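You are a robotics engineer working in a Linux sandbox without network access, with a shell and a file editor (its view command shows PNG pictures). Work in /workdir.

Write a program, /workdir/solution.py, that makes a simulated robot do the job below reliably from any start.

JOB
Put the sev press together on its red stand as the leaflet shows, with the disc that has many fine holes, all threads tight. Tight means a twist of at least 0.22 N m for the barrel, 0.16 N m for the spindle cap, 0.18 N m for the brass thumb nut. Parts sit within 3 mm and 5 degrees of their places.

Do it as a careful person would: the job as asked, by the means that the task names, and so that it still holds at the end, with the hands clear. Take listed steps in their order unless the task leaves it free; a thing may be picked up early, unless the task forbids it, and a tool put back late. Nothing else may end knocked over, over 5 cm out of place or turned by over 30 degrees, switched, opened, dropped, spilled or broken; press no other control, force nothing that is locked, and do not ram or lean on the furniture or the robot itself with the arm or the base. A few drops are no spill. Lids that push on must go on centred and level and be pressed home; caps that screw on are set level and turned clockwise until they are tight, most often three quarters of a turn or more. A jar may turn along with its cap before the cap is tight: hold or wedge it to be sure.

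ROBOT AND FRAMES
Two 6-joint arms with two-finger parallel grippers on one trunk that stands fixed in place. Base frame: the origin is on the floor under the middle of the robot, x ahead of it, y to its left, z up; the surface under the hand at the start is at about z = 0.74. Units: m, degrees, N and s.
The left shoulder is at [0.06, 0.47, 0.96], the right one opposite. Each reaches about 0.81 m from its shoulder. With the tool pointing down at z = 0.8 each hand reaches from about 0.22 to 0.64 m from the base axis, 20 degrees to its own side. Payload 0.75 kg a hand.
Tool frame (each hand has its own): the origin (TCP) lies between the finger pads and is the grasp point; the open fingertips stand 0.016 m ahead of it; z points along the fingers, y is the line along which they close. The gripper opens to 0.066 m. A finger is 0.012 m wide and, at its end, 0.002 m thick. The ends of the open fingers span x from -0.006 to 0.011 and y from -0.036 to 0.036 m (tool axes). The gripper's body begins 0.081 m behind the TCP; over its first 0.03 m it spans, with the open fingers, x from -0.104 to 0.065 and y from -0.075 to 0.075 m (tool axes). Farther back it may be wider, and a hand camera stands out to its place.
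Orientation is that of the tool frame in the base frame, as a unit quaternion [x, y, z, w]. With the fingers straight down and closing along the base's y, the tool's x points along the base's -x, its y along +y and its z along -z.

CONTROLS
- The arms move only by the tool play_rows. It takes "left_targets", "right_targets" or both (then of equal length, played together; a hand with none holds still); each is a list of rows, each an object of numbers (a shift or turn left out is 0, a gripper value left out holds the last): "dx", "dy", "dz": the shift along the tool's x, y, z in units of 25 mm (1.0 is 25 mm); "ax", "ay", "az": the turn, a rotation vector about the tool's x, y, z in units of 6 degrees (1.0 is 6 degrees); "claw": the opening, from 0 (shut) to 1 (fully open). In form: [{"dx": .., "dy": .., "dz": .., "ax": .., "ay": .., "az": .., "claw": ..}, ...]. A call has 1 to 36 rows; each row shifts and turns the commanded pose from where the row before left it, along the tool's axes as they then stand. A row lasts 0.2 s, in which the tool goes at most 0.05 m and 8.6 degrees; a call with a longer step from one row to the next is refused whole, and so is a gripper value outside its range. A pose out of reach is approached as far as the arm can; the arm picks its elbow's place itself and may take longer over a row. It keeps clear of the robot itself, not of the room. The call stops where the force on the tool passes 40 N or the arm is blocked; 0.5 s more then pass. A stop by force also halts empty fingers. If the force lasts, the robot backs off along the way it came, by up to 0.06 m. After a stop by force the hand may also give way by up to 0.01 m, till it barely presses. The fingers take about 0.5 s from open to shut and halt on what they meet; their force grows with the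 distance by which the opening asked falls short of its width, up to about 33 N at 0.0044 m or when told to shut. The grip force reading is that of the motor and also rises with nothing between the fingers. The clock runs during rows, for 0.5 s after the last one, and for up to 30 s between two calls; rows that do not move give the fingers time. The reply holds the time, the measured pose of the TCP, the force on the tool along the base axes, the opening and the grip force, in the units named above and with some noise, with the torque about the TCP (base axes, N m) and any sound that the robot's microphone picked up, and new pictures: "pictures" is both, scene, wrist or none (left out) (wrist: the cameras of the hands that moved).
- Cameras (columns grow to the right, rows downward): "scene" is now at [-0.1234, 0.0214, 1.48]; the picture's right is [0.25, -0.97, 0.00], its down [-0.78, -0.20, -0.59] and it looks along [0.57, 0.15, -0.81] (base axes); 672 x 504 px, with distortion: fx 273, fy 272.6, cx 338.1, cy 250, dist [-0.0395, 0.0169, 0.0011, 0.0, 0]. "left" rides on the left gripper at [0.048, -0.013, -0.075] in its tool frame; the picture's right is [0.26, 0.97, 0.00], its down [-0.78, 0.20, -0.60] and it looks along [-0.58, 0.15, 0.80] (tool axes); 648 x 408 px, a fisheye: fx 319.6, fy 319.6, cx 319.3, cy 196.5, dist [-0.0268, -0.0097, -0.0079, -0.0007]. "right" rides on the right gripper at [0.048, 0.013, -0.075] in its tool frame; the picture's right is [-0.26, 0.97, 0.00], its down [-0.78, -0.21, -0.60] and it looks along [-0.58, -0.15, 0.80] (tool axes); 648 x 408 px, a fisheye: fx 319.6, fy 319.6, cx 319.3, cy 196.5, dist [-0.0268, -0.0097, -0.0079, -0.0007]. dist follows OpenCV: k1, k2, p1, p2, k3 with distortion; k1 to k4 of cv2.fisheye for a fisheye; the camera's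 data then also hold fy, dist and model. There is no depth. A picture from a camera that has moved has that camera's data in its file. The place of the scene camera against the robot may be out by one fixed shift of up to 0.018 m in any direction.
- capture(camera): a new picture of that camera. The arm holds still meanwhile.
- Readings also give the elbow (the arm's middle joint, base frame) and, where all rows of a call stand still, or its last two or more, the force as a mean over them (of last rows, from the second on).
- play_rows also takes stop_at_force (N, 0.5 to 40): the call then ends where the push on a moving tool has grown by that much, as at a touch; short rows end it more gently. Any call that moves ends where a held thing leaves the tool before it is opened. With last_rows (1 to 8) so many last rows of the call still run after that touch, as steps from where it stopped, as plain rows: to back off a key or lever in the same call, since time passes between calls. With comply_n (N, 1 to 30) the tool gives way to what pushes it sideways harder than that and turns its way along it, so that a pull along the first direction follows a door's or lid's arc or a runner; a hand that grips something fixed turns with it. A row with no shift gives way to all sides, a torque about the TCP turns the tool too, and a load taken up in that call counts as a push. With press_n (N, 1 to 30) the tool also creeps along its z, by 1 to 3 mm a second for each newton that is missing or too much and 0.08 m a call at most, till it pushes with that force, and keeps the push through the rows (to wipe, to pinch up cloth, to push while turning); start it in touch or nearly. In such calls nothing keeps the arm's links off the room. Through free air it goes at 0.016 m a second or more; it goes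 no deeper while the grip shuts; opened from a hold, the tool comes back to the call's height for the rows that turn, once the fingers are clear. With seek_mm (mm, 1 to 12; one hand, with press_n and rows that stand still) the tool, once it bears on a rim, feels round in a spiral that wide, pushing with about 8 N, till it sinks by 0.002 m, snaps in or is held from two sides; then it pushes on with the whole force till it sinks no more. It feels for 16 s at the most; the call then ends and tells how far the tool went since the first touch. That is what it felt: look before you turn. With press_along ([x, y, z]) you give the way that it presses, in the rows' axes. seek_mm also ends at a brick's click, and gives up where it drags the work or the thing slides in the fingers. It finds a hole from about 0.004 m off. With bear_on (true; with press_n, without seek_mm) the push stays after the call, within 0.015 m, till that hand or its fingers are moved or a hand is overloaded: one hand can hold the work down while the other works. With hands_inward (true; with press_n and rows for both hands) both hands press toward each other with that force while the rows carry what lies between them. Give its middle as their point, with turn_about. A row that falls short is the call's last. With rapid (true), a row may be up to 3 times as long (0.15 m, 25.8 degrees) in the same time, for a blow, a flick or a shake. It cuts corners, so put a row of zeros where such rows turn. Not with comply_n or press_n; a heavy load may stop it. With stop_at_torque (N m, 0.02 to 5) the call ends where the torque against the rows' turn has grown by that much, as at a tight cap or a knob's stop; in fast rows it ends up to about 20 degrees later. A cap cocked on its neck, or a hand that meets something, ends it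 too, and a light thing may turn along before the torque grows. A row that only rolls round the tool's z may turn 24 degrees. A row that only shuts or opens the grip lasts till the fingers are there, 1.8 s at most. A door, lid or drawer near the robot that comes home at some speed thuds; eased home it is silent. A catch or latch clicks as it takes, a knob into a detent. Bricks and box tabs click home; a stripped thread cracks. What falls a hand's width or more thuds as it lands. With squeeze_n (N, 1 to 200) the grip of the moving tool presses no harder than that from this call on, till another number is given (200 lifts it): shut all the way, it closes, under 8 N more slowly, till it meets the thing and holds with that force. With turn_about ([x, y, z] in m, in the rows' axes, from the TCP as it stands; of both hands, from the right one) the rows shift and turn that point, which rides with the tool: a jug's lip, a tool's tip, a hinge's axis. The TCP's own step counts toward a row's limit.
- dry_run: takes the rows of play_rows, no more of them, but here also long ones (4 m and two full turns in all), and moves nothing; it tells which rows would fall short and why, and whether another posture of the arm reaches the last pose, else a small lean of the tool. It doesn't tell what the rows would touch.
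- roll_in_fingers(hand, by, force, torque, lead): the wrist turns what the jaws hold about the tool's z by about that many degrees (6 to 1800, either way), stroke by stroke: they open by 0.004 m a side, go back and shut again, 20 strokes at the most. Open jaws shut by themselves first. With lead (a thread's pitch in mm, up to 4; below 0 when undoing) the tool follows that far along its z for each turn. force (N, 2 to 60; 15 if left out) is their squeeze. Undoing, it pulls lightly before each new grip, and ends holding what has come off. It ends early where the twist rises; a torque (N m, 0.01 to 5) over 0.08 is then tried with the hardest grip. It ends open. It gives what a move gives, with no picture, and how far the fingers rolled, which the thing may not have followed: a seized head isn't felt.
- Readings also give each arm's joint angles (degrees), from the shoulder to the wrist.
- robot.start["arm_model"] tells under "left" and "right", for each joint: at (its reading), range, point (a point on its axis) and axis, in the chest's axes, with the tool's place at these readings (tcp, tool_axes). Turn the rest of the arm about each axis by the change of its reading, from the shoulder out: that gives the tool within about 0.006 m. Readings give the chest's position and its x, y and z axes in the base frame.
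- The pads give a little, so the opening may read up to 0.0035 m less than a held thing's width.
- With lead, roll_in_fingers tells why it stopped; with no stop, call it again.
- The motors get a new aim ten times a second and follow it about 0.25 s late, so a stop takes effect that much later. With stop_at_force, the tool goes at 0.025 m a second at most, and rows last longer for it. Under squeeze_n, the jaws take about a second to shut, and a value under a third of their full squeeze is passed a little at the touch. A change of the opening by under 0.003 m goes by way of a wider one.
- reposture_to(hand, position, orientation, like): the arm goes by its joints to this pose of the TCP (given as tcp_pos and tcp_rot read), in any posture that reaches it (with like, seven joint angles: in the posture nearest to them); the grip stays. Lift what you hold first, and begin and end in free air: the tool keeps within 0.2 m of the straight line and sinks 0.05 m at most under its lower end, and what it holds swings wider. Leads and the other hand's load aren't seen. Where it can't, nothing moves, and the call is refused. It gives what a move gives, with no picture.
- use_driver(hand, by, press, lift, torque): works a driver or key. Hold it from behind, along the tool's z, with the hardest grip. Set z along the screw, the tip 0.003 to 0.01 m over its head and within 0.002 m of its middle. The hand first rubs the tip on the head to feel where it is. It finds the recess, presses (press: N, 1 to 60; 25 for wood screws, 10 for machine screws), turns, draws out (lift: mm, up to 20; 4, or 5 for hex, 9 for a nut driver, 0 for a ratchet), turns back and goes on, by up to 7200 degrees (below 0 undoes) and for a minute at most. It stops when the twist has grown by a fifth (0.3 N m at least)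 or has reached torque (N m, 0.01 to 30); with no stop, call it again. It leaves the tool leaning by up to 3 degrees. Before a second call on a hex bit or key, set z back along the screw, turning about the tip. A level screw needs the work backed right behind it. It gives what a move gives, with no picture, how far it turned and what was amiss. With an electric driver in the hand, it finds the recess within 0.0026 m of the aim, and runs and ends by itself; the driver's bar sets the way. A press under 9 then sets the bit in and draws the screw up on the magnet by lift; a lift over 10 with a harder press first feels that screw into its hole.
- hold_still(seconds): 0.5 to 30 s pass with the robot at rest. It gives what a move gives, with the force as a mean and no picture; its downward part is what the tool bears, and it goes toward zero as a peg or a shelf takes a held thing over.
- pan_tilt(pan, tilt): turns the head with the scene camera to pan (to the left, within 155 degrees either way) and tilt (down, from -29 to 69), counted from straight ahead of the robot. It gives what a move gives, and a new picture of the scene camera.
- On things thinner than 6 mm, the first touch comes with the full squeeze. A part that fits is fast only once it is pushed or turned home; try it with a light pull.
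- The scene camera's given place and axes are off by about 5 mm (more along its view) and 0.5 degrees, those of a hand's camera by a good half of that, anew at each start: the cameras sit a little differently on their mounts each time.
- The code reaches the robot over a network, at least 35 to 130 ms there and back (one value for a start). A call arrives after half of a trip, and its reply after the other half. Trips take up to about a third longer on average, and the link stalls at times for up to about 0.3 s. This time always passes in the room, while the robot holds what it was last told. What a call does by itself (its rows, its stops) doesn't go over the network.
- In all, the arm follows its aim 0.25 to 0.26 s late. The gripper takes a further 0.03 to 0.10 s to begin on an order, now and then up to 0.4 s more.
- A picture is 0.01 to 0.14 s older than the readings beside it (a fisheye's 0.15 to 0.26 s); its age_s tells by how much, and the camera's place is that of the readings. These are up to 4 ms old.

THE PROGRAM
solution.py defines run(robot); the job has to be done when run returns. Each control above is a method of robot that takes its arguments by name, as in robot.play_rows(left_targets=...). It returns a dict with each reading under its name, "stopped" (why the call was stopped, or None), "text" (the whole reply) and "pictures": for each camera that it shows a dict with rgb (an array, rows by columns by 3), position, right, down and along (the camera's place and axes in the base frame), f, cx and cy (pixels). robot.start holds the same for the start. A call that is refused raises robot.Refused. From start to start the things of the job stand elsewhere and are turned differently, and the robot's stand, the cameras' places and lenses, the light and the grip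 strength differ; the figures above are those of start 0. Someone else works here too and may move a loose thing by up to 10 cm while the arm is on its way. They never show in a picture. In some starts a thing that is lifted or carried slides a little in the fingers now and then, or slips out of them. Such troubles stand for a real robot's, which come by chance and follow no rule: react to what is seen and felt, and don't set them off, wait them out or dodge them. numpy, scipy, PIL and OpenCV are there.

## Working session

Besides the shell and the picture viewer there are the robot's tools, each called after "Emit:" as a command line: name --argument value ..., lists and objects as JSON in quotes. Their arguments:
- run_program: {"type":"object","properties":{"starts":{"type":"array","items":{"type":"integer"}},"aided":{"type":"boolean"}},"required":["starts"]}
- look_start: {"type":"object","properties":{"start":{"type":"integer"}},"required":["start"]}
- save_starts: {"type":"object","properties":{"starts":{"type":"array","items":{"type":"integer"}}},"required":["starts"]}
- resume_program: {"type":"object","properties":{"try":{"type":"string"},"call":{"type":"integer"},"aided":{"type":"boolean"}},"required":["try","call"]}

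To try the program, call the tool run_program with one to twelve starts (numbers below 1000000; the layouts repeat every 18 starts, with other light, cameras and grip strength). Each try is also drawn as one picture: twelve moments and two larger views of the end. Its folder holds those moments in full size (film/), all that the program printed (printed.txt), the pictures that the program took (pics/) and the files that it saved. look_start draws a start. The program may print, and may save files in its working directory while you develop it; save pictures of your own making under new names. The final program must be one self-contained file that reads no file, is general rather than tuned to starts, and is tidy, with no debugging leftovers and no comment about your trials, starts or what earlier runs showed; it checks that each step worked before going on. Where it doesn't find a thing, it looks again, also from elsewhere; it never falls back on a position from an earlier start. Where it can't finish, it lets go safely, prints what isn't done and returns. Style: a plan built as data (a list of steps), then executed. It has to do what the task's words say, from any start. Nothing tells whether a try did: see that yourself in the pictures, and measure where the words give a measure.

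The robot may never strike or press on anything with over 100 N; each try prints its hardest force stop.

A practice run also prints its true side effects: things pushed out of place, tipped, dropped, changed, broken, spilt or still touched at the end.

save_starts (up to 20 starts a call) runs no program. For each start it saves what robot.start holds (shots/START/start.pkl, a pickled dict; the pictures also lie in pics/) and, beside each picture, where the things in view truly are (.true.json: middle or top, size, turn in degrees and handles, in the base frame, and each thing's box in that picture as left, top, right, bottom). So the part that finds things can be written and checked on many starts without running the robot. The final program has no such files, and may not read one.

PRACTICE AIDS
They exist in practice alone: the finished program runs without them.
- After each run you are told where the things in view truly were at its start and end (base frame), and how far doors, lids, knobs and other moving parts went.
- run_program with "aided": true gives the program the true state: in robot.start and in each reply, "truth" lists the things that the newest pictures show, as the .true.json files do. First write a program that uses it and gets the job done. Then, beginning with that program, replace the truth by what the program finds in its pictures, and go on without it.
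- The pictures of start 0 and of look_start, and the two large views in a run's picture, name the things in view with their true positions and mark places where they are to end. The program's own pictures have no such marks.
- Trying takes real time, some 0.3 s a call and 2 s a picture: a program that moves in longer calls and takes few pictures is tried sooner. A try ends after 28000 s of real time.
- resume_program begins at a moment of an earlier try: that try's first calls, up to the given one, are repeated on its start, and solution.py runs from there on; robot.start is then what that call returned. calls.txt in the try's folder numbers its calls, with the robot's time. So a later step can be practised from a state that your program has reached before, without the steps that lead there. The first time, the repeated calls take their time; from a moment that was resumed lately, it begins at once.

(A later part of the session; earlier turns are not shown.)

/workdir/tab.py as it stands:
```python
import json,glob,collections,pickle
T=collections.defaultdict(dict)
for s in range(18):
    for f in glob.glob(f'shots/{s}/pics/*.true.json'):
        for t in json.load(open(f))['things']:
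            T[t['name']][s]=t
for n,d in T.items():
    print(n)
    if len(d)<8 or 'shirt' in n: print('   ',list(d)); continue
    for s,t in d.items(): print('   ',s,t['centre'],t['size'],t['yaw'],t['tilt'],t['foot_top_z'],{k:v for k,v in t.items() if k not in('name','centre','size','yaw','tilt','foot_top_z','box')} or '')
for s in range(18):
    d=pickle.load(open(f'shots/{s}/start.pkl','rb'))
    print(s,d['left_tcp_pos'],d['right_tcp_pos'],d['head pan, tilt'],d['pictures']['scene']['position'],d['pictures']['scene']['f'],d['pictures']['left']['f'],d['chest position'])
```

```bash
cd /workdir; python3 tab.py; cat dev/dims.py; cat dev/mont.py; cat solution.py | tail -50
```

```text
press stand
    0 [0.491, 0.263, 0.776] [0.15, 0.132, 0.072] 169.0 0 [0.74, 0.812] 
    1 [0.341, 0.071, 0.776] [0.15, 0.132, 0.072] -61.0 0 [0.74, 0.812] 
    2 [0.52, 0.144, 0.776] [0.15, 0.132, 0.072] -92.0 0 [0.74, 0.812] 
    3 [0.474, 0.069, 0.776] [0.15, 0.132, 0.072] -131.0 0 [0.74, 0.812] 
    4 [0.486, 0.062, 0.776] [0.15, 0.132, 0.072] -2.0 0 [0.74, 0.812] 
    5 [0.427, 0.194, 0.776] [0.15, 0.132, 0.072] -90.0 0 [0.74, 0.812] 
    6 [0.484, 0.169, 0.776] [0.15, 0.132, 0.072] -117.0 0 [0.74, 0.812] 
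    7 [0.442, 0.215, 0.776] [0.15, 0.132, 0.072] -85.0 0 [0.74, 0.812] 
    8 [0.44, 0.168, 0.776] [0.15, 0.132, 0.072] -111.0 0 [0.74, 0.812] 
    9 [0.393, 0.104, 0.776] [0.15, 0.132, 0.072] 178.0 0 [0.74, 0.812] 
    10 [0.442, 0.197, 0.776] [0.15, 0.132, 0.072] 86.0 0 [0.74, 0.812] 
    11 [0.478, 0.068, 0.776] [0.15, 0.132, 0.072] -100.0 0 [0.74, 0.812] 
    12 [0.428, 0.06, 0.776] [0.15, 0.132, 0.072] -93.0 0 [0.74, 0.812] 
    13 [0.373, 0.169, 0.776] [0.15, 0.132, 0.072] 17.0 0 [0.74, 0.812] 
    14 [0.473, 0.18, 0.776] [0.15, 0.132, 0.072] -174.0 0 [0.74, 0.812] 
    15 [0.363, 0.216, 0.776] [0.15, 0.132, 0.072] 39.0 0 [0.74, 0.812] 
    16 [0.376, 0.222, 0.776] [0.15, 0.132, 0.072] -120.0 0 [0.74, 0.812] 
    17 [0.444, 0.196, 0.776] [0.15, 0.132, 0.072] 92.0 0 [0.74, 0.812] 
catch pan
    0 [0.52, 0.485, 0.755] [0.101, 0.148, 0.022] 6.0 0 [0.744, 0.766] 
    1 [0.436, 0.344, 0.755] [0.101, 0.148, 0.022] 2.0 0 [0.744, 0.766] 
    2 [0.529, 0.483, 0.755] [0.101, 0.148, 0.022] 157.0 0 [0.744, 0.766] 
    3 [0.498, 0.362, 0.755] [0.101, 0.148, 0.022] 37.0 0 [0.744, 0.766] 
    4 [0.498, 0.328, 0.755] [0.101, 0.148, 0.022] 91.0 0 [0.744, 0.766] 
    5 [0.463, 0.565, 0.755] [0.101, 0.148, 0.022] 164.0 0 [0.744, 0.766] 
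    6 [0.5, 0.426, 0.755] [0.101, 0.148, 0.022] 118.0 0 [0.744, 0.766] 
    7 [0.449, 0.533, 0.755] [0.101, 0.148, 0.022] -171.0 0 [0.744, 0.766] 
    8 [0.492, 0.415, 0.755] [0.101, 0.148, 0.022] 99.0 0 [0.744, 0.766] 
    9 [0.467, 0.367, 0.755] [0.101, 0.148, 0.022] -174.0 0 [0.744, 0.766] 
    10 [0.492, 0.459, 0.755] [0.101, 0.148, 0.022] -3.0 0 [0.744, 0.766] 
    11 [0.508, 0.34, 0.755] [0.101, 0.148, 0.022] 87.0 0 [0.744, 0.766] 
    12 [0.444, 0.298, 0.755] [0.101, 0.148, 0.022] 90.0 0 [0.744, 0.766] 
    13 [0.489, 0.467, 0.755] [0.101, 0.148, 0.022] 6.0 0 [0.744, 0.766] 
    14 [0.478, 0.453, 0.755] [0.101, 0.148, 0.022] 8.0 0 [0.744, 0.766] 
    15 [0.43, 0.428, 0.755] [0.101, 0.148, 0.022] 17.0 0 [0.744, 0.766] 
    16 [0.413, 0.537, 0.755] [0.101, 0.148, 0.022] 17.0 0 [0.744, 0.766] 
    17 [0.496, 0.431, 0.755] [0.101, 0.148, 0.022] 178.0 0 [0.744, 0.766] 
six-sided ring
    0 [0.319, 0.238, 0.748] [0.067, 0.058, 0.016] 112.0 0 [0.74, 0.756] 
    1 [0.367, -0.094, 0.752] [0.067, 0.058, 0.016] 12.0 0 [0.744, 0.76] 
    2 [0.367, 0.154, 0.748] [0.067, 0.058, 0.016] 174.0 0 [0.74, 0.756] 
    3 [0.326, 0.102, 0.748] [0.067, 0.058, 0.016] -83.0 0 [0.74, 0.756] 
    4 [0.415, -0.087, 0.752] [0.067, 0.058, 0.016] -89.0 0 [0.744, 0.76] 
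    5 [0.389, 0.05, 0.752] [0.067, 0.058, 0.016] -90.0 0 [0.744, 0.76] 
    6 [0.308, 0.083, 0.748] [0.067, 0.058, 0.016] -107.0 0 [0.74, 0.756] 
    7 [0.434, -0.051, 0.752] [0.067, 0.058, 0.016] -17.0 0 [0.744, 0.76] 
    8 [0.417, -0.062, 0.752] [0.067, 0.058, 0.016] -177.0 0 [0.744, 0.76] 
    9 [0.439, -0.1, 0.752] [0.067, 0.058, 0.016] -90.0 0 [0.744, 0.76] 
    10 [0.302, 0.225, 0.748] [0.067, 0.058, 0.016] 88.0 0 [0.74, 0.756] 
    11 [0.328, 0.12, 0.748] [0.067, 0.058, 0.016] 85.0 0 [0.74, 0.756] 
    12 [0.288, 0.077, 0.748] [0.067, 0.058, 0.016] -165.0 0 [0.74, 0.756] 
    13 [0.439, 0.0, 0.752] [0.067, 0.058, 0.016] -90.0 0 [0.744, 0.76] 
    14 [0.439, 0.0, 0.752] [0.067, 0.058, 0.016] -90.0 0 [0.744, 0.76] 
    15 [0.368, 0.051, 0.752] [0.067, 0.058, 0.016] -91.0 0 [0.744, 0.76] 
    16 [0.538, -0.041, 0.748] [0.067, 0.058, 0.016] -180.0 0 [0.74, 0.756] 
    17 [0.439, 0.0, 0.752] [0.067, 0.058, 0.016] -90.0 0 [0.744, 0.76] 
fine-holed disc
    0 [0.391, 0.524, 0.759] [0.049, 0.049, 0.002] -94.0 0 [0.758, 0.76] 
    1 [0.32, 0.31, 0.759] [0.049, 0.049, 0.002] -88.0 0 [0.758, 0.76] 
    2 [0.417, 0.383, 0.759] [0.049, 0.049, 0.002] -84.0 0 [0.758, 0.76] 
    3 [0.376, 0.313, 0.759] [0.049, 0.049, 0.002] -89.0 0 [0.758, 0.76] 
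    4 [0.358, 0.322, 0.759] [0.049, 0.049, 0.002] -86.0 0 [0.758, 0.76] 
    5 [0.318, 0.475, 0.759] [0.049, 0.049, 0.002] -93.0 0 [0.758, 0.76] 
    6 [0.367, 0.415, 0.759] [0.049, 0.049, 0.002] -90.0 0 [0.758, 0.76] 
    7 [0.328, 0.485, 0.759] [0.049, 0.049, 0.002] -84.0 0 [0.758, 0.76] 
    8 [0.362, 0.414, 0.759] [0.049, 0.049, 0.002] -89.0 0 [0.758, 0.76] 
    9 [0.364, 0.328, 0.759] [0.049, 0.049, 0.002] -86.0 0 [0.758, 0.76] 
    10 [0.374, 0.435, 0.759] [0.049, 0.049, 0.002] -93.0 0 [0.758, 0.76] 
    11 [0.373, 0.333, 0.759] [0.049, 0.049, 0.002] -95.0 0 [0.758, 0.76] 
    12 [0.305, 0.288, 0.759] [0.049, 0.049, 0.002] -74.0 0 [0.758, 0.76] 
    13 [0.376, 0.425, 0.759] [0.049, 0.049, 0.002] -84.0 0 [0.758, 0.76] 
    14 [0.367, 0.405, 0.759] [0.049, 0.049, 0.002] -82.0 0 [0.758, 0.76] 
    15 [0.322, 0.46, 0.759] [0.049, 0.049, 0.002] -87.0 0 [0.758, 0.76] 
    16 [0.311, 0.472, 0.759] [0.049, 0.049, 0.002] -73.0 0 [0.758, 0.76] 
    17 [0.389, 0.436, 0.759] [0.049, 0.049, 0.002] -94.0 0 [0.758, 0.76] 
piston
    0 [0.302, -0.107, 0.756] [0.043, 0.043, 0.032] 86.0 0 [0.74, 0.772] 
    1 [0.498, -0.323, 0.756] [0.043, 0.043, 0.032] 160.0 0 [0.74, 0.772] 
    2 [0.642, -0.181, 0.756] [0.043, 0.043, 0.032] -104.0 0 [0.74, 0.772] 
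    3 [0.619, -0.248, 0.756] [0.043, 0.043, 0.032] 150.0 0 [0.74, 0.772] 
    4 [0.58, -0.189, 0.756] [0.043, 0.043, 0.032] -176.0 0 [0.74, 0.772] 
    5 [0.394, -0.03, 0.76] [0.043, 0.043, 0.032] -90.0 0 [0.744, 0.776] 
    6 [0.371, -0.125, 0.76] [0.043, 0.043, 0.032] -82.0 0 [0.744, 0.776] 
    7 [0.331, -0.209, 0.756] [0.043, 0.043, 0.032] -134.0 0 [0.74, 0.772] 
    8 [0.535, -0.232, 0.756] [0.043, 0.043, 0.032] 62.0 0 [0.74, 0.772] 
    9 [0.513, 0.109, 0.756] [0.043, 0.043, 0.032] -103.0 0 [0.74, 0.772] 
    10 [0.592, -0.109, 0.756] [0.043, 0.043, 0.032] 22.0 0 [0.74, 0.772] 
    11 [0.487, -0.249, 0.76] [0.043, 0.043, 0.032] -9.0 0 [0.744, 0.776] 
    12 [0.421, -0.353, 0.756] [0.043, 0.043, 0.032] -132.0 0 [0.74, 0.772] 
    13 [0.403, -0.156, 0.76] [0.043, 0.043, 0.032] 155.0 0 [0.744, 0.776] 
    14 [0.293, -0.151, 0.756] [0.043, 0.043, 0.032] 71.0 0 [0.74, 0.772] 
    15 [0.541, -0.079, 0.756] [0.043, 0.043, 0.032] 34.0 0 [0.74, 0.772] 
    16 [0.463, 0.034, 0.76] [0.043, 0.043, 0.032] -141.0 0 [0.744, 0.776] 
    17 [0.469, 0.074, 0.756] [0.043, 0.043, 0.032] -4.0 0 [0.74, 0.772] 
cross handle
    0 [0.308, 0.043, 0.747] [0.124, 0.02, 0.014] -91.0 0 [0.74, 0.754] 
    1 [0.354, -0.185, 0.751] [0.124, 0.02, 0.014] 9.0 0 [0.744, 0.758] 
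    2 [0.417, -0.166, 0.756] [0.124, 0.02, 0.014] -20.0 5 [0.744, 0.768] 
    3 [0.402, -0.25, 0.751] [0.124, 0.02, 0.014] -25.0 0 [0.744, 0.758] 
    4 [0.315, -0.168, 0.757] [0.124, 0.02, 0.014] 97.0 8 [0.744, 0.771] 
    5 [0.363, -0.101, 0.751] [0.124, 0.02, 0.014] -166.0 0 [0.744, 0.758] 
    6 [0.306, 0.21, 0.747] [0.124, 0.02, 0.014] 86.0 0 [0.74, 0.754] 
    7 [0.354, -0.036, 0.751] [0.124, 0.02, 0.014] 77.0 0 [0.744, 0.758] 
    8 [0.329, -0.072, 0.759] [0.124, 0.02, 0.014] 82.0 4 [0.751, 0.767] 
    9 [0.306, -0.046, 0.747] [0.124, 0.02, 0.014] 91.0 0 [0.74, 0.754] 
    10 [0.55, 0.07, 0.755] [0.124, 0.02, 0.014] -103.0 9 [0.74, 0.77] 
    11 [0.359, -0.303, 0.756] [0.124, 0.02, 0.014] 100.0 8 [0.74, 0.771] 
    12 [0.293, -0.296, 0.756] [0.124, 0.02, 0.014] 66.0 5 [0.744, 0.768] 
    13 [0.309, -0.075, 0.747] [0.124, 0.02, 0.014] 85.0 0 [0.74, 0.754] 
    14 [0.364, -0.03, 0.76] [0.124, 0.02, 0.014] -90.0 0 [0.753, 0.767] 
    15 [0.293, 0.022, 0.76] [0.124, 0.02, 0.014] -91.0 0 [0.753, 0.767] 
    16 [0.386, -0.015, 0.751] [0.124, 0.02, 0.014] 84.0 0 [0.744, 0.758] 
    17 [0.34, -0.214, 0.75] [0.124, 0.02, 0.014] -12.0 90 [0.74, 0.76] 
barrel
    0 [0.513, 0.067, 0.788] [0.05, 0.05, 0.088] 91.0 0 [0.744, 0.832] 
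    1 [0.377, -0.351, 0.784] [0.05, 0.05, 0.088] -34.0 0 [0.74, 0.828] 
    2 [0.492, -0.038, 0.788] [0.05, 0.05, 0.088] 112.0 0 [0.744, 0.832] 
    3 [0.514, -0.11, 0.788] [0.05, 0.05, 0.088] -90.0 0 [0.744, 0.832] 
    4 [0.345, 0.118, 0.784] [0.05, 0.05, 0.088] -176.0 0 [0.74, 0.828] 
    5 [0.569, -0.069, 0.784] [0.05, 0.05, 0.088] 15.0 0 [0.74, 0.828] 
    6 [0.415, -0.017, 0.788] [0.05, 0.05, 0.088] -39.0 0 [0.744, 0.832] 
    7 [0.285, 0.213, 0.784] [0.05, 0.05, 0.088] -152.0 0 [0.74, 0.828] 
    8 [0.509, 0.014, 0.788] [0.05, 0.05, 0.088] -54.0 0 [0.744, 0.832] 
    9 [0.618, -0.194, 0.784] [0.05, 0.05, 0.088] 99.0 0 [0.74, 0.828] 
    10 [0.491, -0.241, 0.784] [0.05, 0.05, 0.088] -12.0 0 [0.74, 0.828] 
    11 [0.59, -0.216, 0.784] [0.05, 0.05, 0.088] 168.0 0 [0.74, 0.828] 
    12 [0.448, -0.102, 0.788] [0.05, 0.05, 0.088] -18.0 0 [0.744, 0.832] 
    13 [0.438, -0.245, 0.784] [0.05, 0.05, 0.088] -65.0 0 [0.74, 0.828] 
    14 [0.518, -0.026, 0.788] [0.05, 0.05, 0.088] 80.0 0 [0.744, 0.832] 
    15 [0.292, -0.208, 0.784] [0.05, 0.05, 0.088] -162.0 0 [0.74, 0.828] 
    16 [0.27, -0.198, 0.784] [0.05, 0.05, 0.088] -61.0 0 [0.74, 0.828] 
    17 [0.627, -0.129, 0.784] [0.05, 0.05, 0.088] -168.0 0 [0.74, 0.828] 
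spindle cap
    0 [0.591, -0.06, 0.784] [0.058, 0.058, 0.087] -177.0 0 [0.74, 0.827] 
    1 [0.563, -0.226, 0.784] [0.058, 0.058, 0.087] -120.0 0 [0.74, 0.827] 
    2 [0.562, -0.294, 0.784] [0.058, 0.058, 0.087] 137.0 0 [0.74, 0.827] 
    3 [0.352, -0.359, 0.784] [0.058, 0.058, 0.087] -53.0 0 [0.74, 0.827] 
    4 [0.434, -0.175, 0.788] [0.058, 0.058, 0.087] -105.0 0 [0.744, 0.831] 
    5 [0.432, -0.198, 0.784] [0.058, 0.058, 0.087] -151.0 0 [0.74, 0.827] 
    6 [0.578, -0.244, 0.784] [0.058, 0.058, 0.087] 126.0 0 [0.74, 0.827] 
    7 [0.548, -0.123, 0.784] [0.058, 0.058, 0.087] -34.0 0 [0.74, 0.827] 
    8 [0.362, -0.245, 0.784] [0.058, 0.058, 0.087] 16.0 0 [0.74, 0.827] 
    9 [0.543, -0.352, 0.784] [0.058, 0.058, 0.087] -124.0 0 [0.74, 0.827] 
    10 [0.514, -0.049, 0.788] [0.058, 0.058, 0.087] 96.0 0 [0.744, 0.831] 
    11 [0.46, -0.347, 0.784] [0.058, 0.058, 0.087] 174.0 0 [0.74, 0.827] 
    12 [0.433, -0.197, 0.788] [0.058, 0.058, 0.087] -166.0 0 [0.744, 0.831] 
    13 [0.625, -0.13, 0.784] [0.058, 0.058, 0.087] -96.0 0 [0.74, 0.827] 
    14 [0.463, -0.116, 0.788] [0.058, 0.058, 0.087] -90.0 0 [0.744, 0.831] 
    15 [0.378, -0.098, 0.788] [0.058, 0.058, 0.087] 103.0 0 [0.744, 0.831] 
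    16 [0.459, -0.095, 0.788] [0.058, 0.058, 0.087] -90.0 0 [0.744, 0.831] 
    17 [0.509, -0.254, 0.784] [0.058, 0.058, 0.087] -4.0 0 [0.74, 0.827] 
brass thumb nut
    0 [0.431, -0.043, 0.753] [0.026, 0.026, 0.018] -105.0 0 [0.744, 0.762] 
    1 [0.362, -0.26, 0.753] [0.026, 0.026, 0.018] 77.0 0 [0.744, 0.762] 
    2 [0.537, -0.19, 0.753] [0.026, 0.026, 0.018] 33.0 0 [0.744, 0.762] 
    3 [0.296, -0.009, 0.749] [0.026, 0.026, 0.018] 144.0 0 [0.74, 0.758] 
    4 [0.514, -0.352, 0.749] [0.026, 0.026, 0.018] -157.0 0 [0.74, 0.758] 
    5 [0.319, 0.192, 0.749] [0.026, 0.026, 0.018] -48.0 0 [0.74, 0.758] 
    6 [0.467, -0.165, 0.753] [0.026, 0.026, 0.018] -32.0 0 [0.744, 0.762] 
    7 [0.433, -0.195, 0.749] [0.026, 0.026, 0.018] 28.0 0 [0.74, 0.758] 
    8 [0.582, -0.074, 0.749] [0.026, 0.026, 0.018] -148.0 0 [0.74, 0.758] 
    9 [0.294, -0.257, 0.749] [0.026, 0.026, 0.018] -159.0 0 [0.74, 0.758] 
    10 [0.393, -0.127, 0.753] [0.026, 0.026, 0.018] -104.0 0 [0.744, 0.762] 
    11 [0.326, -0.01, 0.749] [0.026, 0.026, 0.018] 68.0 0 [0.74, 0.758] 
    12 [0.372, -0.067, 0.753] [0.026, 0.026, 0.018] -2.0 0 [0.744, 0.762] 
    13 [0.507, 0.102, 0.749] [0.026, 0.026, 0.018] 167.0 180 [0.74, 0.758] 
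    14 [0.348, 0.133, 0.749] [0.026, 0.026, 0.018] 2.0 0 [0.74, 0.758] 
    15 [0.431, -0.205, 0.749] [0.026, 0.026, 0.018] -80.0 0 [0.74, 0.758] 
    16 [0.47, -0.199, 0.749] [0.026, 0.026, 0.018] -173.0 0 [0.74, 0.758] 
    17 [0.352, -0.08, 0.753] [0.026, 0.026, 0.018] -61.0 0 [0.744, 0.762] 
grey tray
    0 [0.439, 0.025, 0.748] [0.25, 0.23, 0.016] -90.0 0 [0.74, 0.756] 
    1 [0.389, -0.175, 0.748] [0.25, 0.23, 0.016] -90.0 0 [0.74, 0.756] 
    2 [0.489, -0.125, 0.748] [0.25, 0.23, 0.016] -90.0 0 [0.74, 0.756] 
    3 [0.439, -0.175, 0.748] [0.25, 0.23, 0.016] -90.0 0 [0.74, 0.756] 
    4 [0.417, -0.162, 0.748] [0.25, 0.23, 0.016] -89.0 0 [0.74, 0.756] 
    5 [0.389, -0.025, 0.748] [0.25, 0.23, 0.016] -90.0 0 [0.74, 0.756] 
    6 [0.439, -0.075, 0.748] [0.25, 0.23, 0.016] -90.0 0 [0.74, 0.756] 
    7 [0.386, -0.019, 0.748] [0.25, 0.23, 0.016] -91.0 0 [0.74, 0.756] 
    8 [0.439, -0.075, 0.748] [0.25, 0.23, 0.016] -90.0 0 [0.74, 0.756] 
    9 [0.439, -0.175, 0.748] [0.25, 0.23, 0.016] -90.0 0 [0.74, 0.756] 
    10 [0.439, -0.075, 0.748] [0.25, 0.23, 0.016] -90.0 0 [0.74, 0.756] 
    11 [0.439, -0.175, 0.748] [0.25, 0.23, 0.016] -90.0 0 [0.74, 0.756] 
    12 [0.389, -0.175, 0.748] [0.25, 0.23, 0.016] -90.0 0 [0.74, 0.756] 
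    13 [0.439, -0.075, 0.748] [0.25, 0.23, 0.016] -90.0 0 [0.74, 0.756] 
    14 [0.439, -0.075, 0.748] [0.25, 0.23, 0.016] -90.0 0 [0.74, 0.756] 
    15 [0.368, -0.024, 0.748] [0.25, 0.23, 0.016] -91.0 0 [0.74, 0.756] 
    16 [0.389, -0.025, 0.748] [0.25, 0.23, 0.016] -90.0 0 [0.74, 0.756] 
    17 [0.439, -0.075, 0.748] [0.25, 0.23, 0.016] -90.0 0 [0.74, 0.756] 
slit disc
    0 [0.386, 0.446, 0.759] [0.049, 0.049, 0.002] -94.0 0 [0.758, 0.76] 
    1 [0.323, 0.232, 0.759] [0.049, 0.049, 0.002] -88.0 0 [0.758, 0.76] 
    2 [0.425, 0.306, 0.759] [0.049, 0.049, 0.002] -84.0 0 [0.758, 0.76] 
    3 [0.377, 0.235, 0.759] [0.049, 0.049, 0.002] -89.0 0 [0.758, 0.76] 
    4 [0.364, 0.244, 0.759] [0.049, 0.049, 0.002] -86.0 0 [0.758, 0.76] 
    5 [0.314, 0.397, 0.759] [0.049, 0.049, 0.002] -93.0 0 [0.758, 0.76] 
    6 [0.367, 0.337, 0.759] [0.049, 0.049, 0.002] -90.0 0 [0.758, 0.76] 
    7 [0.337, 0.407, 0.759] [0.049, 0.049, 0.002] -84.0 0 [0.758, 0.76] 
    8 [0.363, 0.336, 0.759] [0.049, 0.049, 0.002] -89.0 0 [0.758, 0.76] 
    9 [0.369, 0.25, 0.759] [0.049, 0.049, 0.002] -86.0 0 [0.758, 0.76] 
    10 [0.369, 0.357, 0.759] [0.049, 0.049, 0.002] -93.0 0 [0.758, 0.76] 
    11 [0.366, 0.255, 0.759] [0.049, 0.049, 0.002] -95.0 0 [0.758, 0.76] 
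    12 [0.326, 0.212, 0.759] [0.049, 0.049, 0.002] -74.0 0 [0.758, 0.76] 
    13 [0.384, 0.347, 0.759] [0.049, 0.049, 0.002] -84.0 0 [0.758, 0.76] 
    14 [0.378, 0.328, 0.759] [0.049, 0.049, 0.002] -82.0 0 [0.758, 0.76] 
    15 [0.326, 0.382, 0.759] [0.049, 0.049, 0.002] -87.0 0 [0.758, 0.76] 
    16 [0.335, 0.398, 0.759] [0.049, 0.049, 0.002] -73.0 0 [0.758, 0.76] 
    17 [0.383, 0.358, 0.759] [0.049, 0.049, 0.002] -94.0 0 [0.758, 0.76] 
leaflet
    0 [0.721, 0.28, 0.873] [0.42, 0.193, 0.265] -96.0 0 [0.74, 1.005] 
    1 [0.636, 0.064, 0.873] [0.42, 0.193, 0.265] -94.0 0 [0.74, 1.005] 
    4 [0.696, 0.089, 0.873] [0.42, 0.193, 0.265] -93.0 0 [0.74, 1.005] 
    5 [0.671, 0.194, 0.873] [0.42, 0.193, 0.265] -91.0 0 [0.74, 1.005] 
    6 [0.722, 0.19, 0.873] [0.42, 0.193, 0.265] -93.0 0 [0.74, 1.005] 
    7 [0.671, 0.27, 0.873] [0.42, 0.193, 0.265] -87.0 0 [0.74, 1.005] 
    8 [0.717, 0.229, 0.873] [0.42, 0.193, 0.265] -85.0 0 [0.74, 1.005] 
    9 [0.716, 0.129, 0.873] [0.42, 0.193, 0.265] -96.0 0 [0.74, 1.005] 
    11 [0.715, 0.093, 0.873] [0.42, 0.193, 0.265] -88.0 0 [0.74, 1.005] 
    12 [0.673, 0.054, 0.873] [0.42, 0.193, 0.265] -102.0 0 [0.74, 1.005] 
    13 [0.704, 0.149, 0.873] [0.42, 0.193, 0.265] -95.0 0 [0.74, 1.005] 
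    14 [0.722, 0.12, 0.873] [0.42, 0.193, 0.265] -98.0 0 [0.74, 1.005] 
    15 [0.652, 0.256, 0.873] [0.42, 0.193, 0.265] -87.0 0 [0.74, 1.005] 
    16 [0.666, 0.254, 0.873] [0.42, 0.193, 0.265] -84.0 0 [0.74, 1.005] 
    17 [0.707, 0.167, 0.873] [0.42, 0.193, 0.265] -88.0 0 [0.74, 1.005] 
green tray
    0 [0.463, 0.519, 0.749] [0.25, 0.23, 0.018] -94.0 0 [0.74, 0.758] 
    1 [0.392, 0.312, 0.749] [0.25, 0.23, 0.018] -88.0 0 [0.74, 0.758] 
    3 [0.448, 0.314, 0.749] [0.25, 0.23, 0.018] -89.0 0 [0.74, 0.758] 
    4 [0.43, 0.327, 0.749] [0.25, 0.23, 0.018] -86.0 0 [0.74, 0.758] 
    5 [0.39, 0.472, 0.749] [0.25, 0.23, 0.018] -93.0 0 [0.74, 0.758] 
    6 [0.439, 0.415, 0.749] [0.25, 0.23, 0.018] -90.0 0 [0.74, 0.758] 
    8 [0.434, 0.415, 0.749] [0.25, 0.23, 0.018] -89.0 0 [0.74, 0.758] 
    9 [0.436, 0.332, 0.749] [0.25, 0.23, 0.018] -86.0 0 [0.74, 0.758] 
    10 [0.445, 0.431, 0.749] [0.25, 0.23, 0.018] -93.0 0 [0.74, 0.758] 
    11 [0.445, 0.326, 0.749] [0.25, 0.23, 0.018] -95.0 0 [0.74, 0.758] 
    12 [0.374, 0.307, 0.749] [0.25, 0.23, 0.018] -74.0 0 [0.74, 0.758] 
    13 [0.448, 0.432, 0.749] [0.25, 0.23, 0.018] -84.0 0 [0.74, 0.758] 
    15 [0.394, 0.463, 0.749] [0.25, 0.23, 0.018] -87.0 0 [0.74, 0.758] 
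    16 [0.38, 0.494, 0.749] [0.25, 0.23, 0.018] -73.0 0 [0.74, 0.758] 
    17 [0.461, 0.431, 0.749] [0.25, 0.23, 0.018] -94.0 0 [0.74, 0.758] 
folded yellow t-shirt
    [1, 7]
star disc
    1 [0.318, 0.388, 0.759] [0.049, 0.049, 0.002] -88.0 0 [0.758, 0.76] 
    3 [0.375, 0.391, 0.759] [0.049, 0.049, 0.002] -89.0 0 [0.758, 0.76] 
    4 [0.353, 0.4, 0.759] [0.049, 0.049, 0.002] -86.0 0 [0.758, 0.76] 
    5 [0.321, 0.553, 0.759] [0.049, 0.049, 0.002] -93.0 0 [0.758, 0.76] 
    6 [0.367, 0.493, 0.759] [0.049, 0.049, 0.002] -90.0 0 [0.758, 0.76] 
    8 [0.36, 0.492, 0.759] [0.049, 0.049, 0.002] -89.0 0 [0.758, 0.76] 
    9 [0.359, 0.405, 0.759] [0.049, 0.049, 0.002] -86.0 0 [0.758, 0.76] 
    11 [0.38, 0.411, 0.759] [0.049, 0.049, 0.002] -95.0 0 [0.758, 0.76] 
    12 [0.283, 0.363, 0.759] [0.049, 0.049, 0.002] -74.0 0 [0.758, 0.76] 
    13 [0.368, 0.502, 0.759] [0.049, 0.049, 0.002] -84.0 0 [0.758, 0.76] 
    15 [0.319, 0.538, 0.759] [0.049, 0.049, 0.002] -87.0 0 [0.758, 0.76] 
    16 [0.288, 0.546, 0.759] [0.049, 0.049, 0.002] -73.0 0 [0.758, 0.76] 
0 [0.3745, 0.2432, 1.0386] [0.3501, -0.0488, 0.9719] [14.4, 53.6] [-0.1234  0.0214  1.48  ] 273.0 319.6 [-0.0001, 0.0001, 0.9599]
1 [0.353, 0.0168, 0.9713] [0.3816, -0.3899, 1.0245] [-0.3, 42.5] [-1.0780e-01 -6.0000e-04  1.4981e+00] 261.5 319.6 [-0.0, 0.0001, 0.9599]
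2 [0.2718, 0.1017, 1.082] [0.3296, -0.1293, 1.0536] [-8.2, 42.4] [-0.1087 -0.0143  1.4983] 274.6 319.6 [0.0002, 0.0, 0.96]
3 [0.3318, 0.124, 1.044] [0.3601, -0.2128, 1.0302] [7.2, 51.7] [-0.1189  0.0111  1.483 ] 290.2 319.6 [0.0001, 0.0001, 0.96]
4 [0.3381, 0.1029, 0.9727] [0.3994, -0.2333, 1.0055] [5.1, 45.8] [-0.1117  0.0085  1.4925] 351.6 319.6 [-0.0002, 0.0002, 0.96]
5 [0.3391, 0.2453, 1.0008] [0.3459, -0.0739, 0.972] [19.6, 55.6] [-0.1283  0.028   1.4771] 325.3 319.6 [0.0, -0.0001, 0.9601]
6 [0.3885, 0.1543, 0.9729] [0.2621, -0.1246, 1.0944] [13.7, 43.7] [-0.1119  0.0232  1.496 ] 267.6 319.6 [-0.0, -0.0, 0.9598]
7 [0.3137, 0.165, 1.0527] [0.3889, -0.1532, 0.9727] [6.6, 54.1] [-0.1219  0.0097  1.4793] 321.6 319.6 [-0.0001, -0.0001, 0.96]
8 [0.3192, 0.1541, 1.0374] [0.2756, -0.09, 1.0623] [2.6, 55.5] [-0.1233  0.0037  1.4773] 279.9 319.6 [0.0, -0.0002, 0.9602]
9 [0.3327, 0.122, 1.0184] [0.3685, -0.1977, 1.0365] [2.3, 52.2] [-0.1189  0.0035  1.4822] 358.1 319.6 [-0.0001, 0.0002, 0.9601]
10 [0.3077, 0.1748, 1.0758] [0.3408, -0.0945, 0.9733] [17.3, 49.0] [-0.1192  0.0273  1.4871] 264.7 319.6 [0.0, -0.0001, 0.96]
11 [0.3292, 0.1302, 1.06] [0.3519, -0.226, 0.9962] [6.7, 59.1] [-0.1289  0.0092  1.4722] 309.6 319.6 [-0.0, 0.0, 0.96]
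12 [0.3364, 0.1101, 1.0256] [0.3397, -0.244, 1.0996] [-10.4, 52.8] [-0.121  -0.0159  1.4813] 320.1 319.6 [-0.0001, -0.0001, 0.96]
13 [0.3932, 0.1441, 0.9729] [0.3242, -0.1427, 1.0086] [12.1, 45.2] [-0.1128  0.0202  1.4936] 272.2 319.6 [0.0, -0.0001, 0.9601]
14 [0.2634, 0.122, 1.0783] [0.348, -0.0662, 1.0014] [23.7, 62.0] [-0.1389  0.0299  1.4682] 291.7 319.6 [0.0001, -0.0001, 0.9599]
15 [0.3682, 0.1985, 1.0192] [0.3343, -0.1166, 1.0185] [9.3, 45.1] [-0.1119  0.0156  1.4935] 271.0 319.6 [-0.0001, 0.0001, 0.9601]
16 [0.3676, 0.1994, 1.0321] [0.3248, -0.1403, 1.0291] [7.4, 60.7] [-0.1313  0.0098  1.4699] 283.4 319.6 [0.0001, -0.0001, 0.9599]
17 [0.3231, 0.1451, 1.0214] [0.3275, -0.1347, 1.0599] [-0.3, 59.1] [-1.2830e-01 -5.0000e-04  1.4721e+00] 335.1 319.6 [0.0001, 0.0, 0.9602]
from v0 import *
def allpts(S): return np.vstack([b.points for so in S for b in (so,so.hole) if b])
def fitdims(model,D,views,free=None,reaches=(5,4,3,3,2,2),sigd=2.0,wf=None,verbose=True):
    """views: list of dict(pic,T,oth,sig,T0) ; pose delta in object frame"""
    free=list(D) if free is None else free
    for reach in reaches:
        S=model(D); P0=allpts(S); dP=[(allpts(model({**D,k:D[k]+0.01}))-P0)/0.01 for k in free]
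        H=np.eye(len(free))/sigd**2; g=np.zeros(len(free)); keep=[]; rs=[]
        for v in views:
            pic,T=v['pic'],v['T']; o=match(pic,outline(pic,S,T,v['oth']),reach); v['o']=o
            f=lambda T,X:((pic.pixels(moved(T,X))-o['at'])*o['N']).sum(1)
            r=f(T,o['X']); i,j,u=o['ids'].T; i=i.astype(int); j=j.astype(int); u=u[:,None]
            Jp=np.stack([(f(T@nudge(e*1e-6),o['X'])-r)/1e-6 for e in np.eye(6)],1)
            Jd=np.stack([(f(T,o['X']+(d[i]*(1-u)+d[j]*u)*0.01)-r)/0.01 for d in dP],1)
            w=o['w']/(1+(r/max(1,reach/3))**2)**2
            if wf: w=w*wf(o)
            E=inv(v.get('T0',T))@T; x=np.r_[E[:3,3],Rotation.from_matrix(E[:3,:3]).as_rotvec()]
            A=Jp.T@(Jp*w[:,None])+np.diag(1/v['sig']**2); B=Jp.T@(Jd*w[:,None]); a=Jp.T@(w*r)+x/v['sig']**2
            H+=Jd.T@(Jd*w[:,None])-B.T@np.linalg.solve(A,B); g+=Jd.T@(w*r)-B.T@np.linalg.solve(A,a); keep.append((A,B,a)); rs.append(np.sqrt((w*r*r).sum()/w.sum()))
        dd=-np.linalg.solve(H,g)
        for k,d in zip(free,dd): D[k]+=d
        for v,(A,B,a) in zip(views,keep): v['T']=v['T']@nudge(-np.linalg.solve(A,a+B@dd)); v['H']=A
    if verbose: print('rms',np.mean(rs).round(3),{k:round(float(D[k]),2) for k in free})
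    return D
import sys,cv2,numpy as np
def mont(ims,cols=3):
    h=max(i.shape[0] for i in ims); w=max(i.shape[1] for i in ims)
    ims=[cv2.copyMakeBorder(i,0,h-i.shape[0],0,w-i.shape[1],0) for i in ims]
    while len(ims)%cols: ims.append(ims[0]*0)
    return np.vstack([np.hstack(ims[r:r+cols]) for r in range(0,len(ims),cols)])
if __name__=='__main__':
    out,cols,flip,sc=sys.argv[1],int(sys.argv[2]),int(sys.argv[3]),float(sys.argv[4])
    ims=[]
    for f in sys.argv[5:]:
        i=cv2.imread(f)
        if flip and 'scene' not in f: i=i[::-1,::-1].copy()
        i=cv2.resize(i,None,fx=sc,fy=sc,interpolation=cv2.INTER_CUBIC if sc>1 else cv2.INTER_AREA)
        cv2.putText(i,f.split('/')[-1][:-4],(5,15),0,0.5,(0,255,255),1); ims.append(i)
    cv2.imwrite(out,mont(ims,cols))
            A=np.array(A);return p,R@s.R,np.vstack([np.cross(A,p-np.array(P)).T,A.T])
        return p,R@s.R
    def ik(s,p,R,q):
        q=np.array(q,float)
        for _ in range(60):
            a,B,J=s.fk(q,True)
            e=np.r_[p-a,Rot.from_matrix(R@B.T).as_rotvec()]
            if np.abs(e).max()<1e-6: break
            d=np.degrees(np.linalg.solve(J.T@J+1e-7*np.eye(6),J.T@e))
            q+=d*min(1,20/np.abs(d).max()); q[2]=max(q[2],5)
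        return q,np.abs(e).max()<1e-4
def run(robot):
    b=Bot(robot)
    T={t['name']:t for t in robot.start['truth']}
    K={h:Kin(robot.start['arm_model'][h],np.array([0,0,0.96])) for h in('left','right')}
    def q(h): return np.array(b.last[h+'_joint angles'])[[0,1,3,4,5,6]]
    rng=np.random.default_rng(0)
    moves=[]
    def go(h,p,R,**k):
        b.go(h,p,R,step=0.03,turn=6,**k); moves.append((h,b.cmd[h],{k:v for k,v in b.last.items() if k not in('pictures','truth')}))
    go('right',[0.3,-0.4,1.05],DOWN)
    S=np.array(T['press stand']['centre'])
    # joint-wise small steps
    go('left',[0.42,0.3,0.95],Rz(-25)@DOWN)
    q0,_=K['left'].ik(*b.cmd['left'],q('left'))
    for amp in (0.25,):
        cur=q0.copy()
        for sgn,n in((1,8),(-1,16),(1,16)):
            for i in range(n):
                cur=cur+sgn*amp*np.array([1,1,-1,1,1,1]); go('left',*K['left'].fk(cur))
    for i in range(3):
        b.last=robot.hold_still(seconds=2); b.show('left','hold')
    n=0
    while n<44:
        yaw=rng.uniform(-120,50); 
        R=Rz(-30)@Ry(-rng.uniform(-15,25))@Rx(rng.uniform(-12,12))@Rz(yaw+30)@DOWN
        cam=np.array([0.048,-0.013,-0.075]); al=np.array([-0.33+rng.uniform(-.05,.05),0.13,0.9]); al/=np.linalg.norm(al)
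        p=S-R@(cam+al*rng.uniform(0.2,0.34))
        qq,ok=K['left'].ik(p,R,q('left'))
        if not ok or qq[2]<35 or qq[4]<30 or qq[4]>118 or p[2]<0.88 or p[0]>0.5: continue
        go('left',p,R,still=2); b.cap('left','stand'); n+=1
        if n%4==1:
            s=rng.choice([-1,1],6)
            for sg in (1,-1):
                go('left',*K['left'].fk(qq+sg*s*2.5)); go('left',p,R,still=2); b.cap('left','stand'); n+=1
    for h,y in(('left',0.55),('right',-0.3)):
        go(h,[0.5,y,1.0],Ry(-25)@DOWN)
        for c in (1,0.75,0.5,0.25,0.0):
            go(h,*b.cmd[h],claw=c,still=2); b.cap(h,'finger')
    b.save(); pickle.dump(moves,open('moves.pkl','wb'))
```

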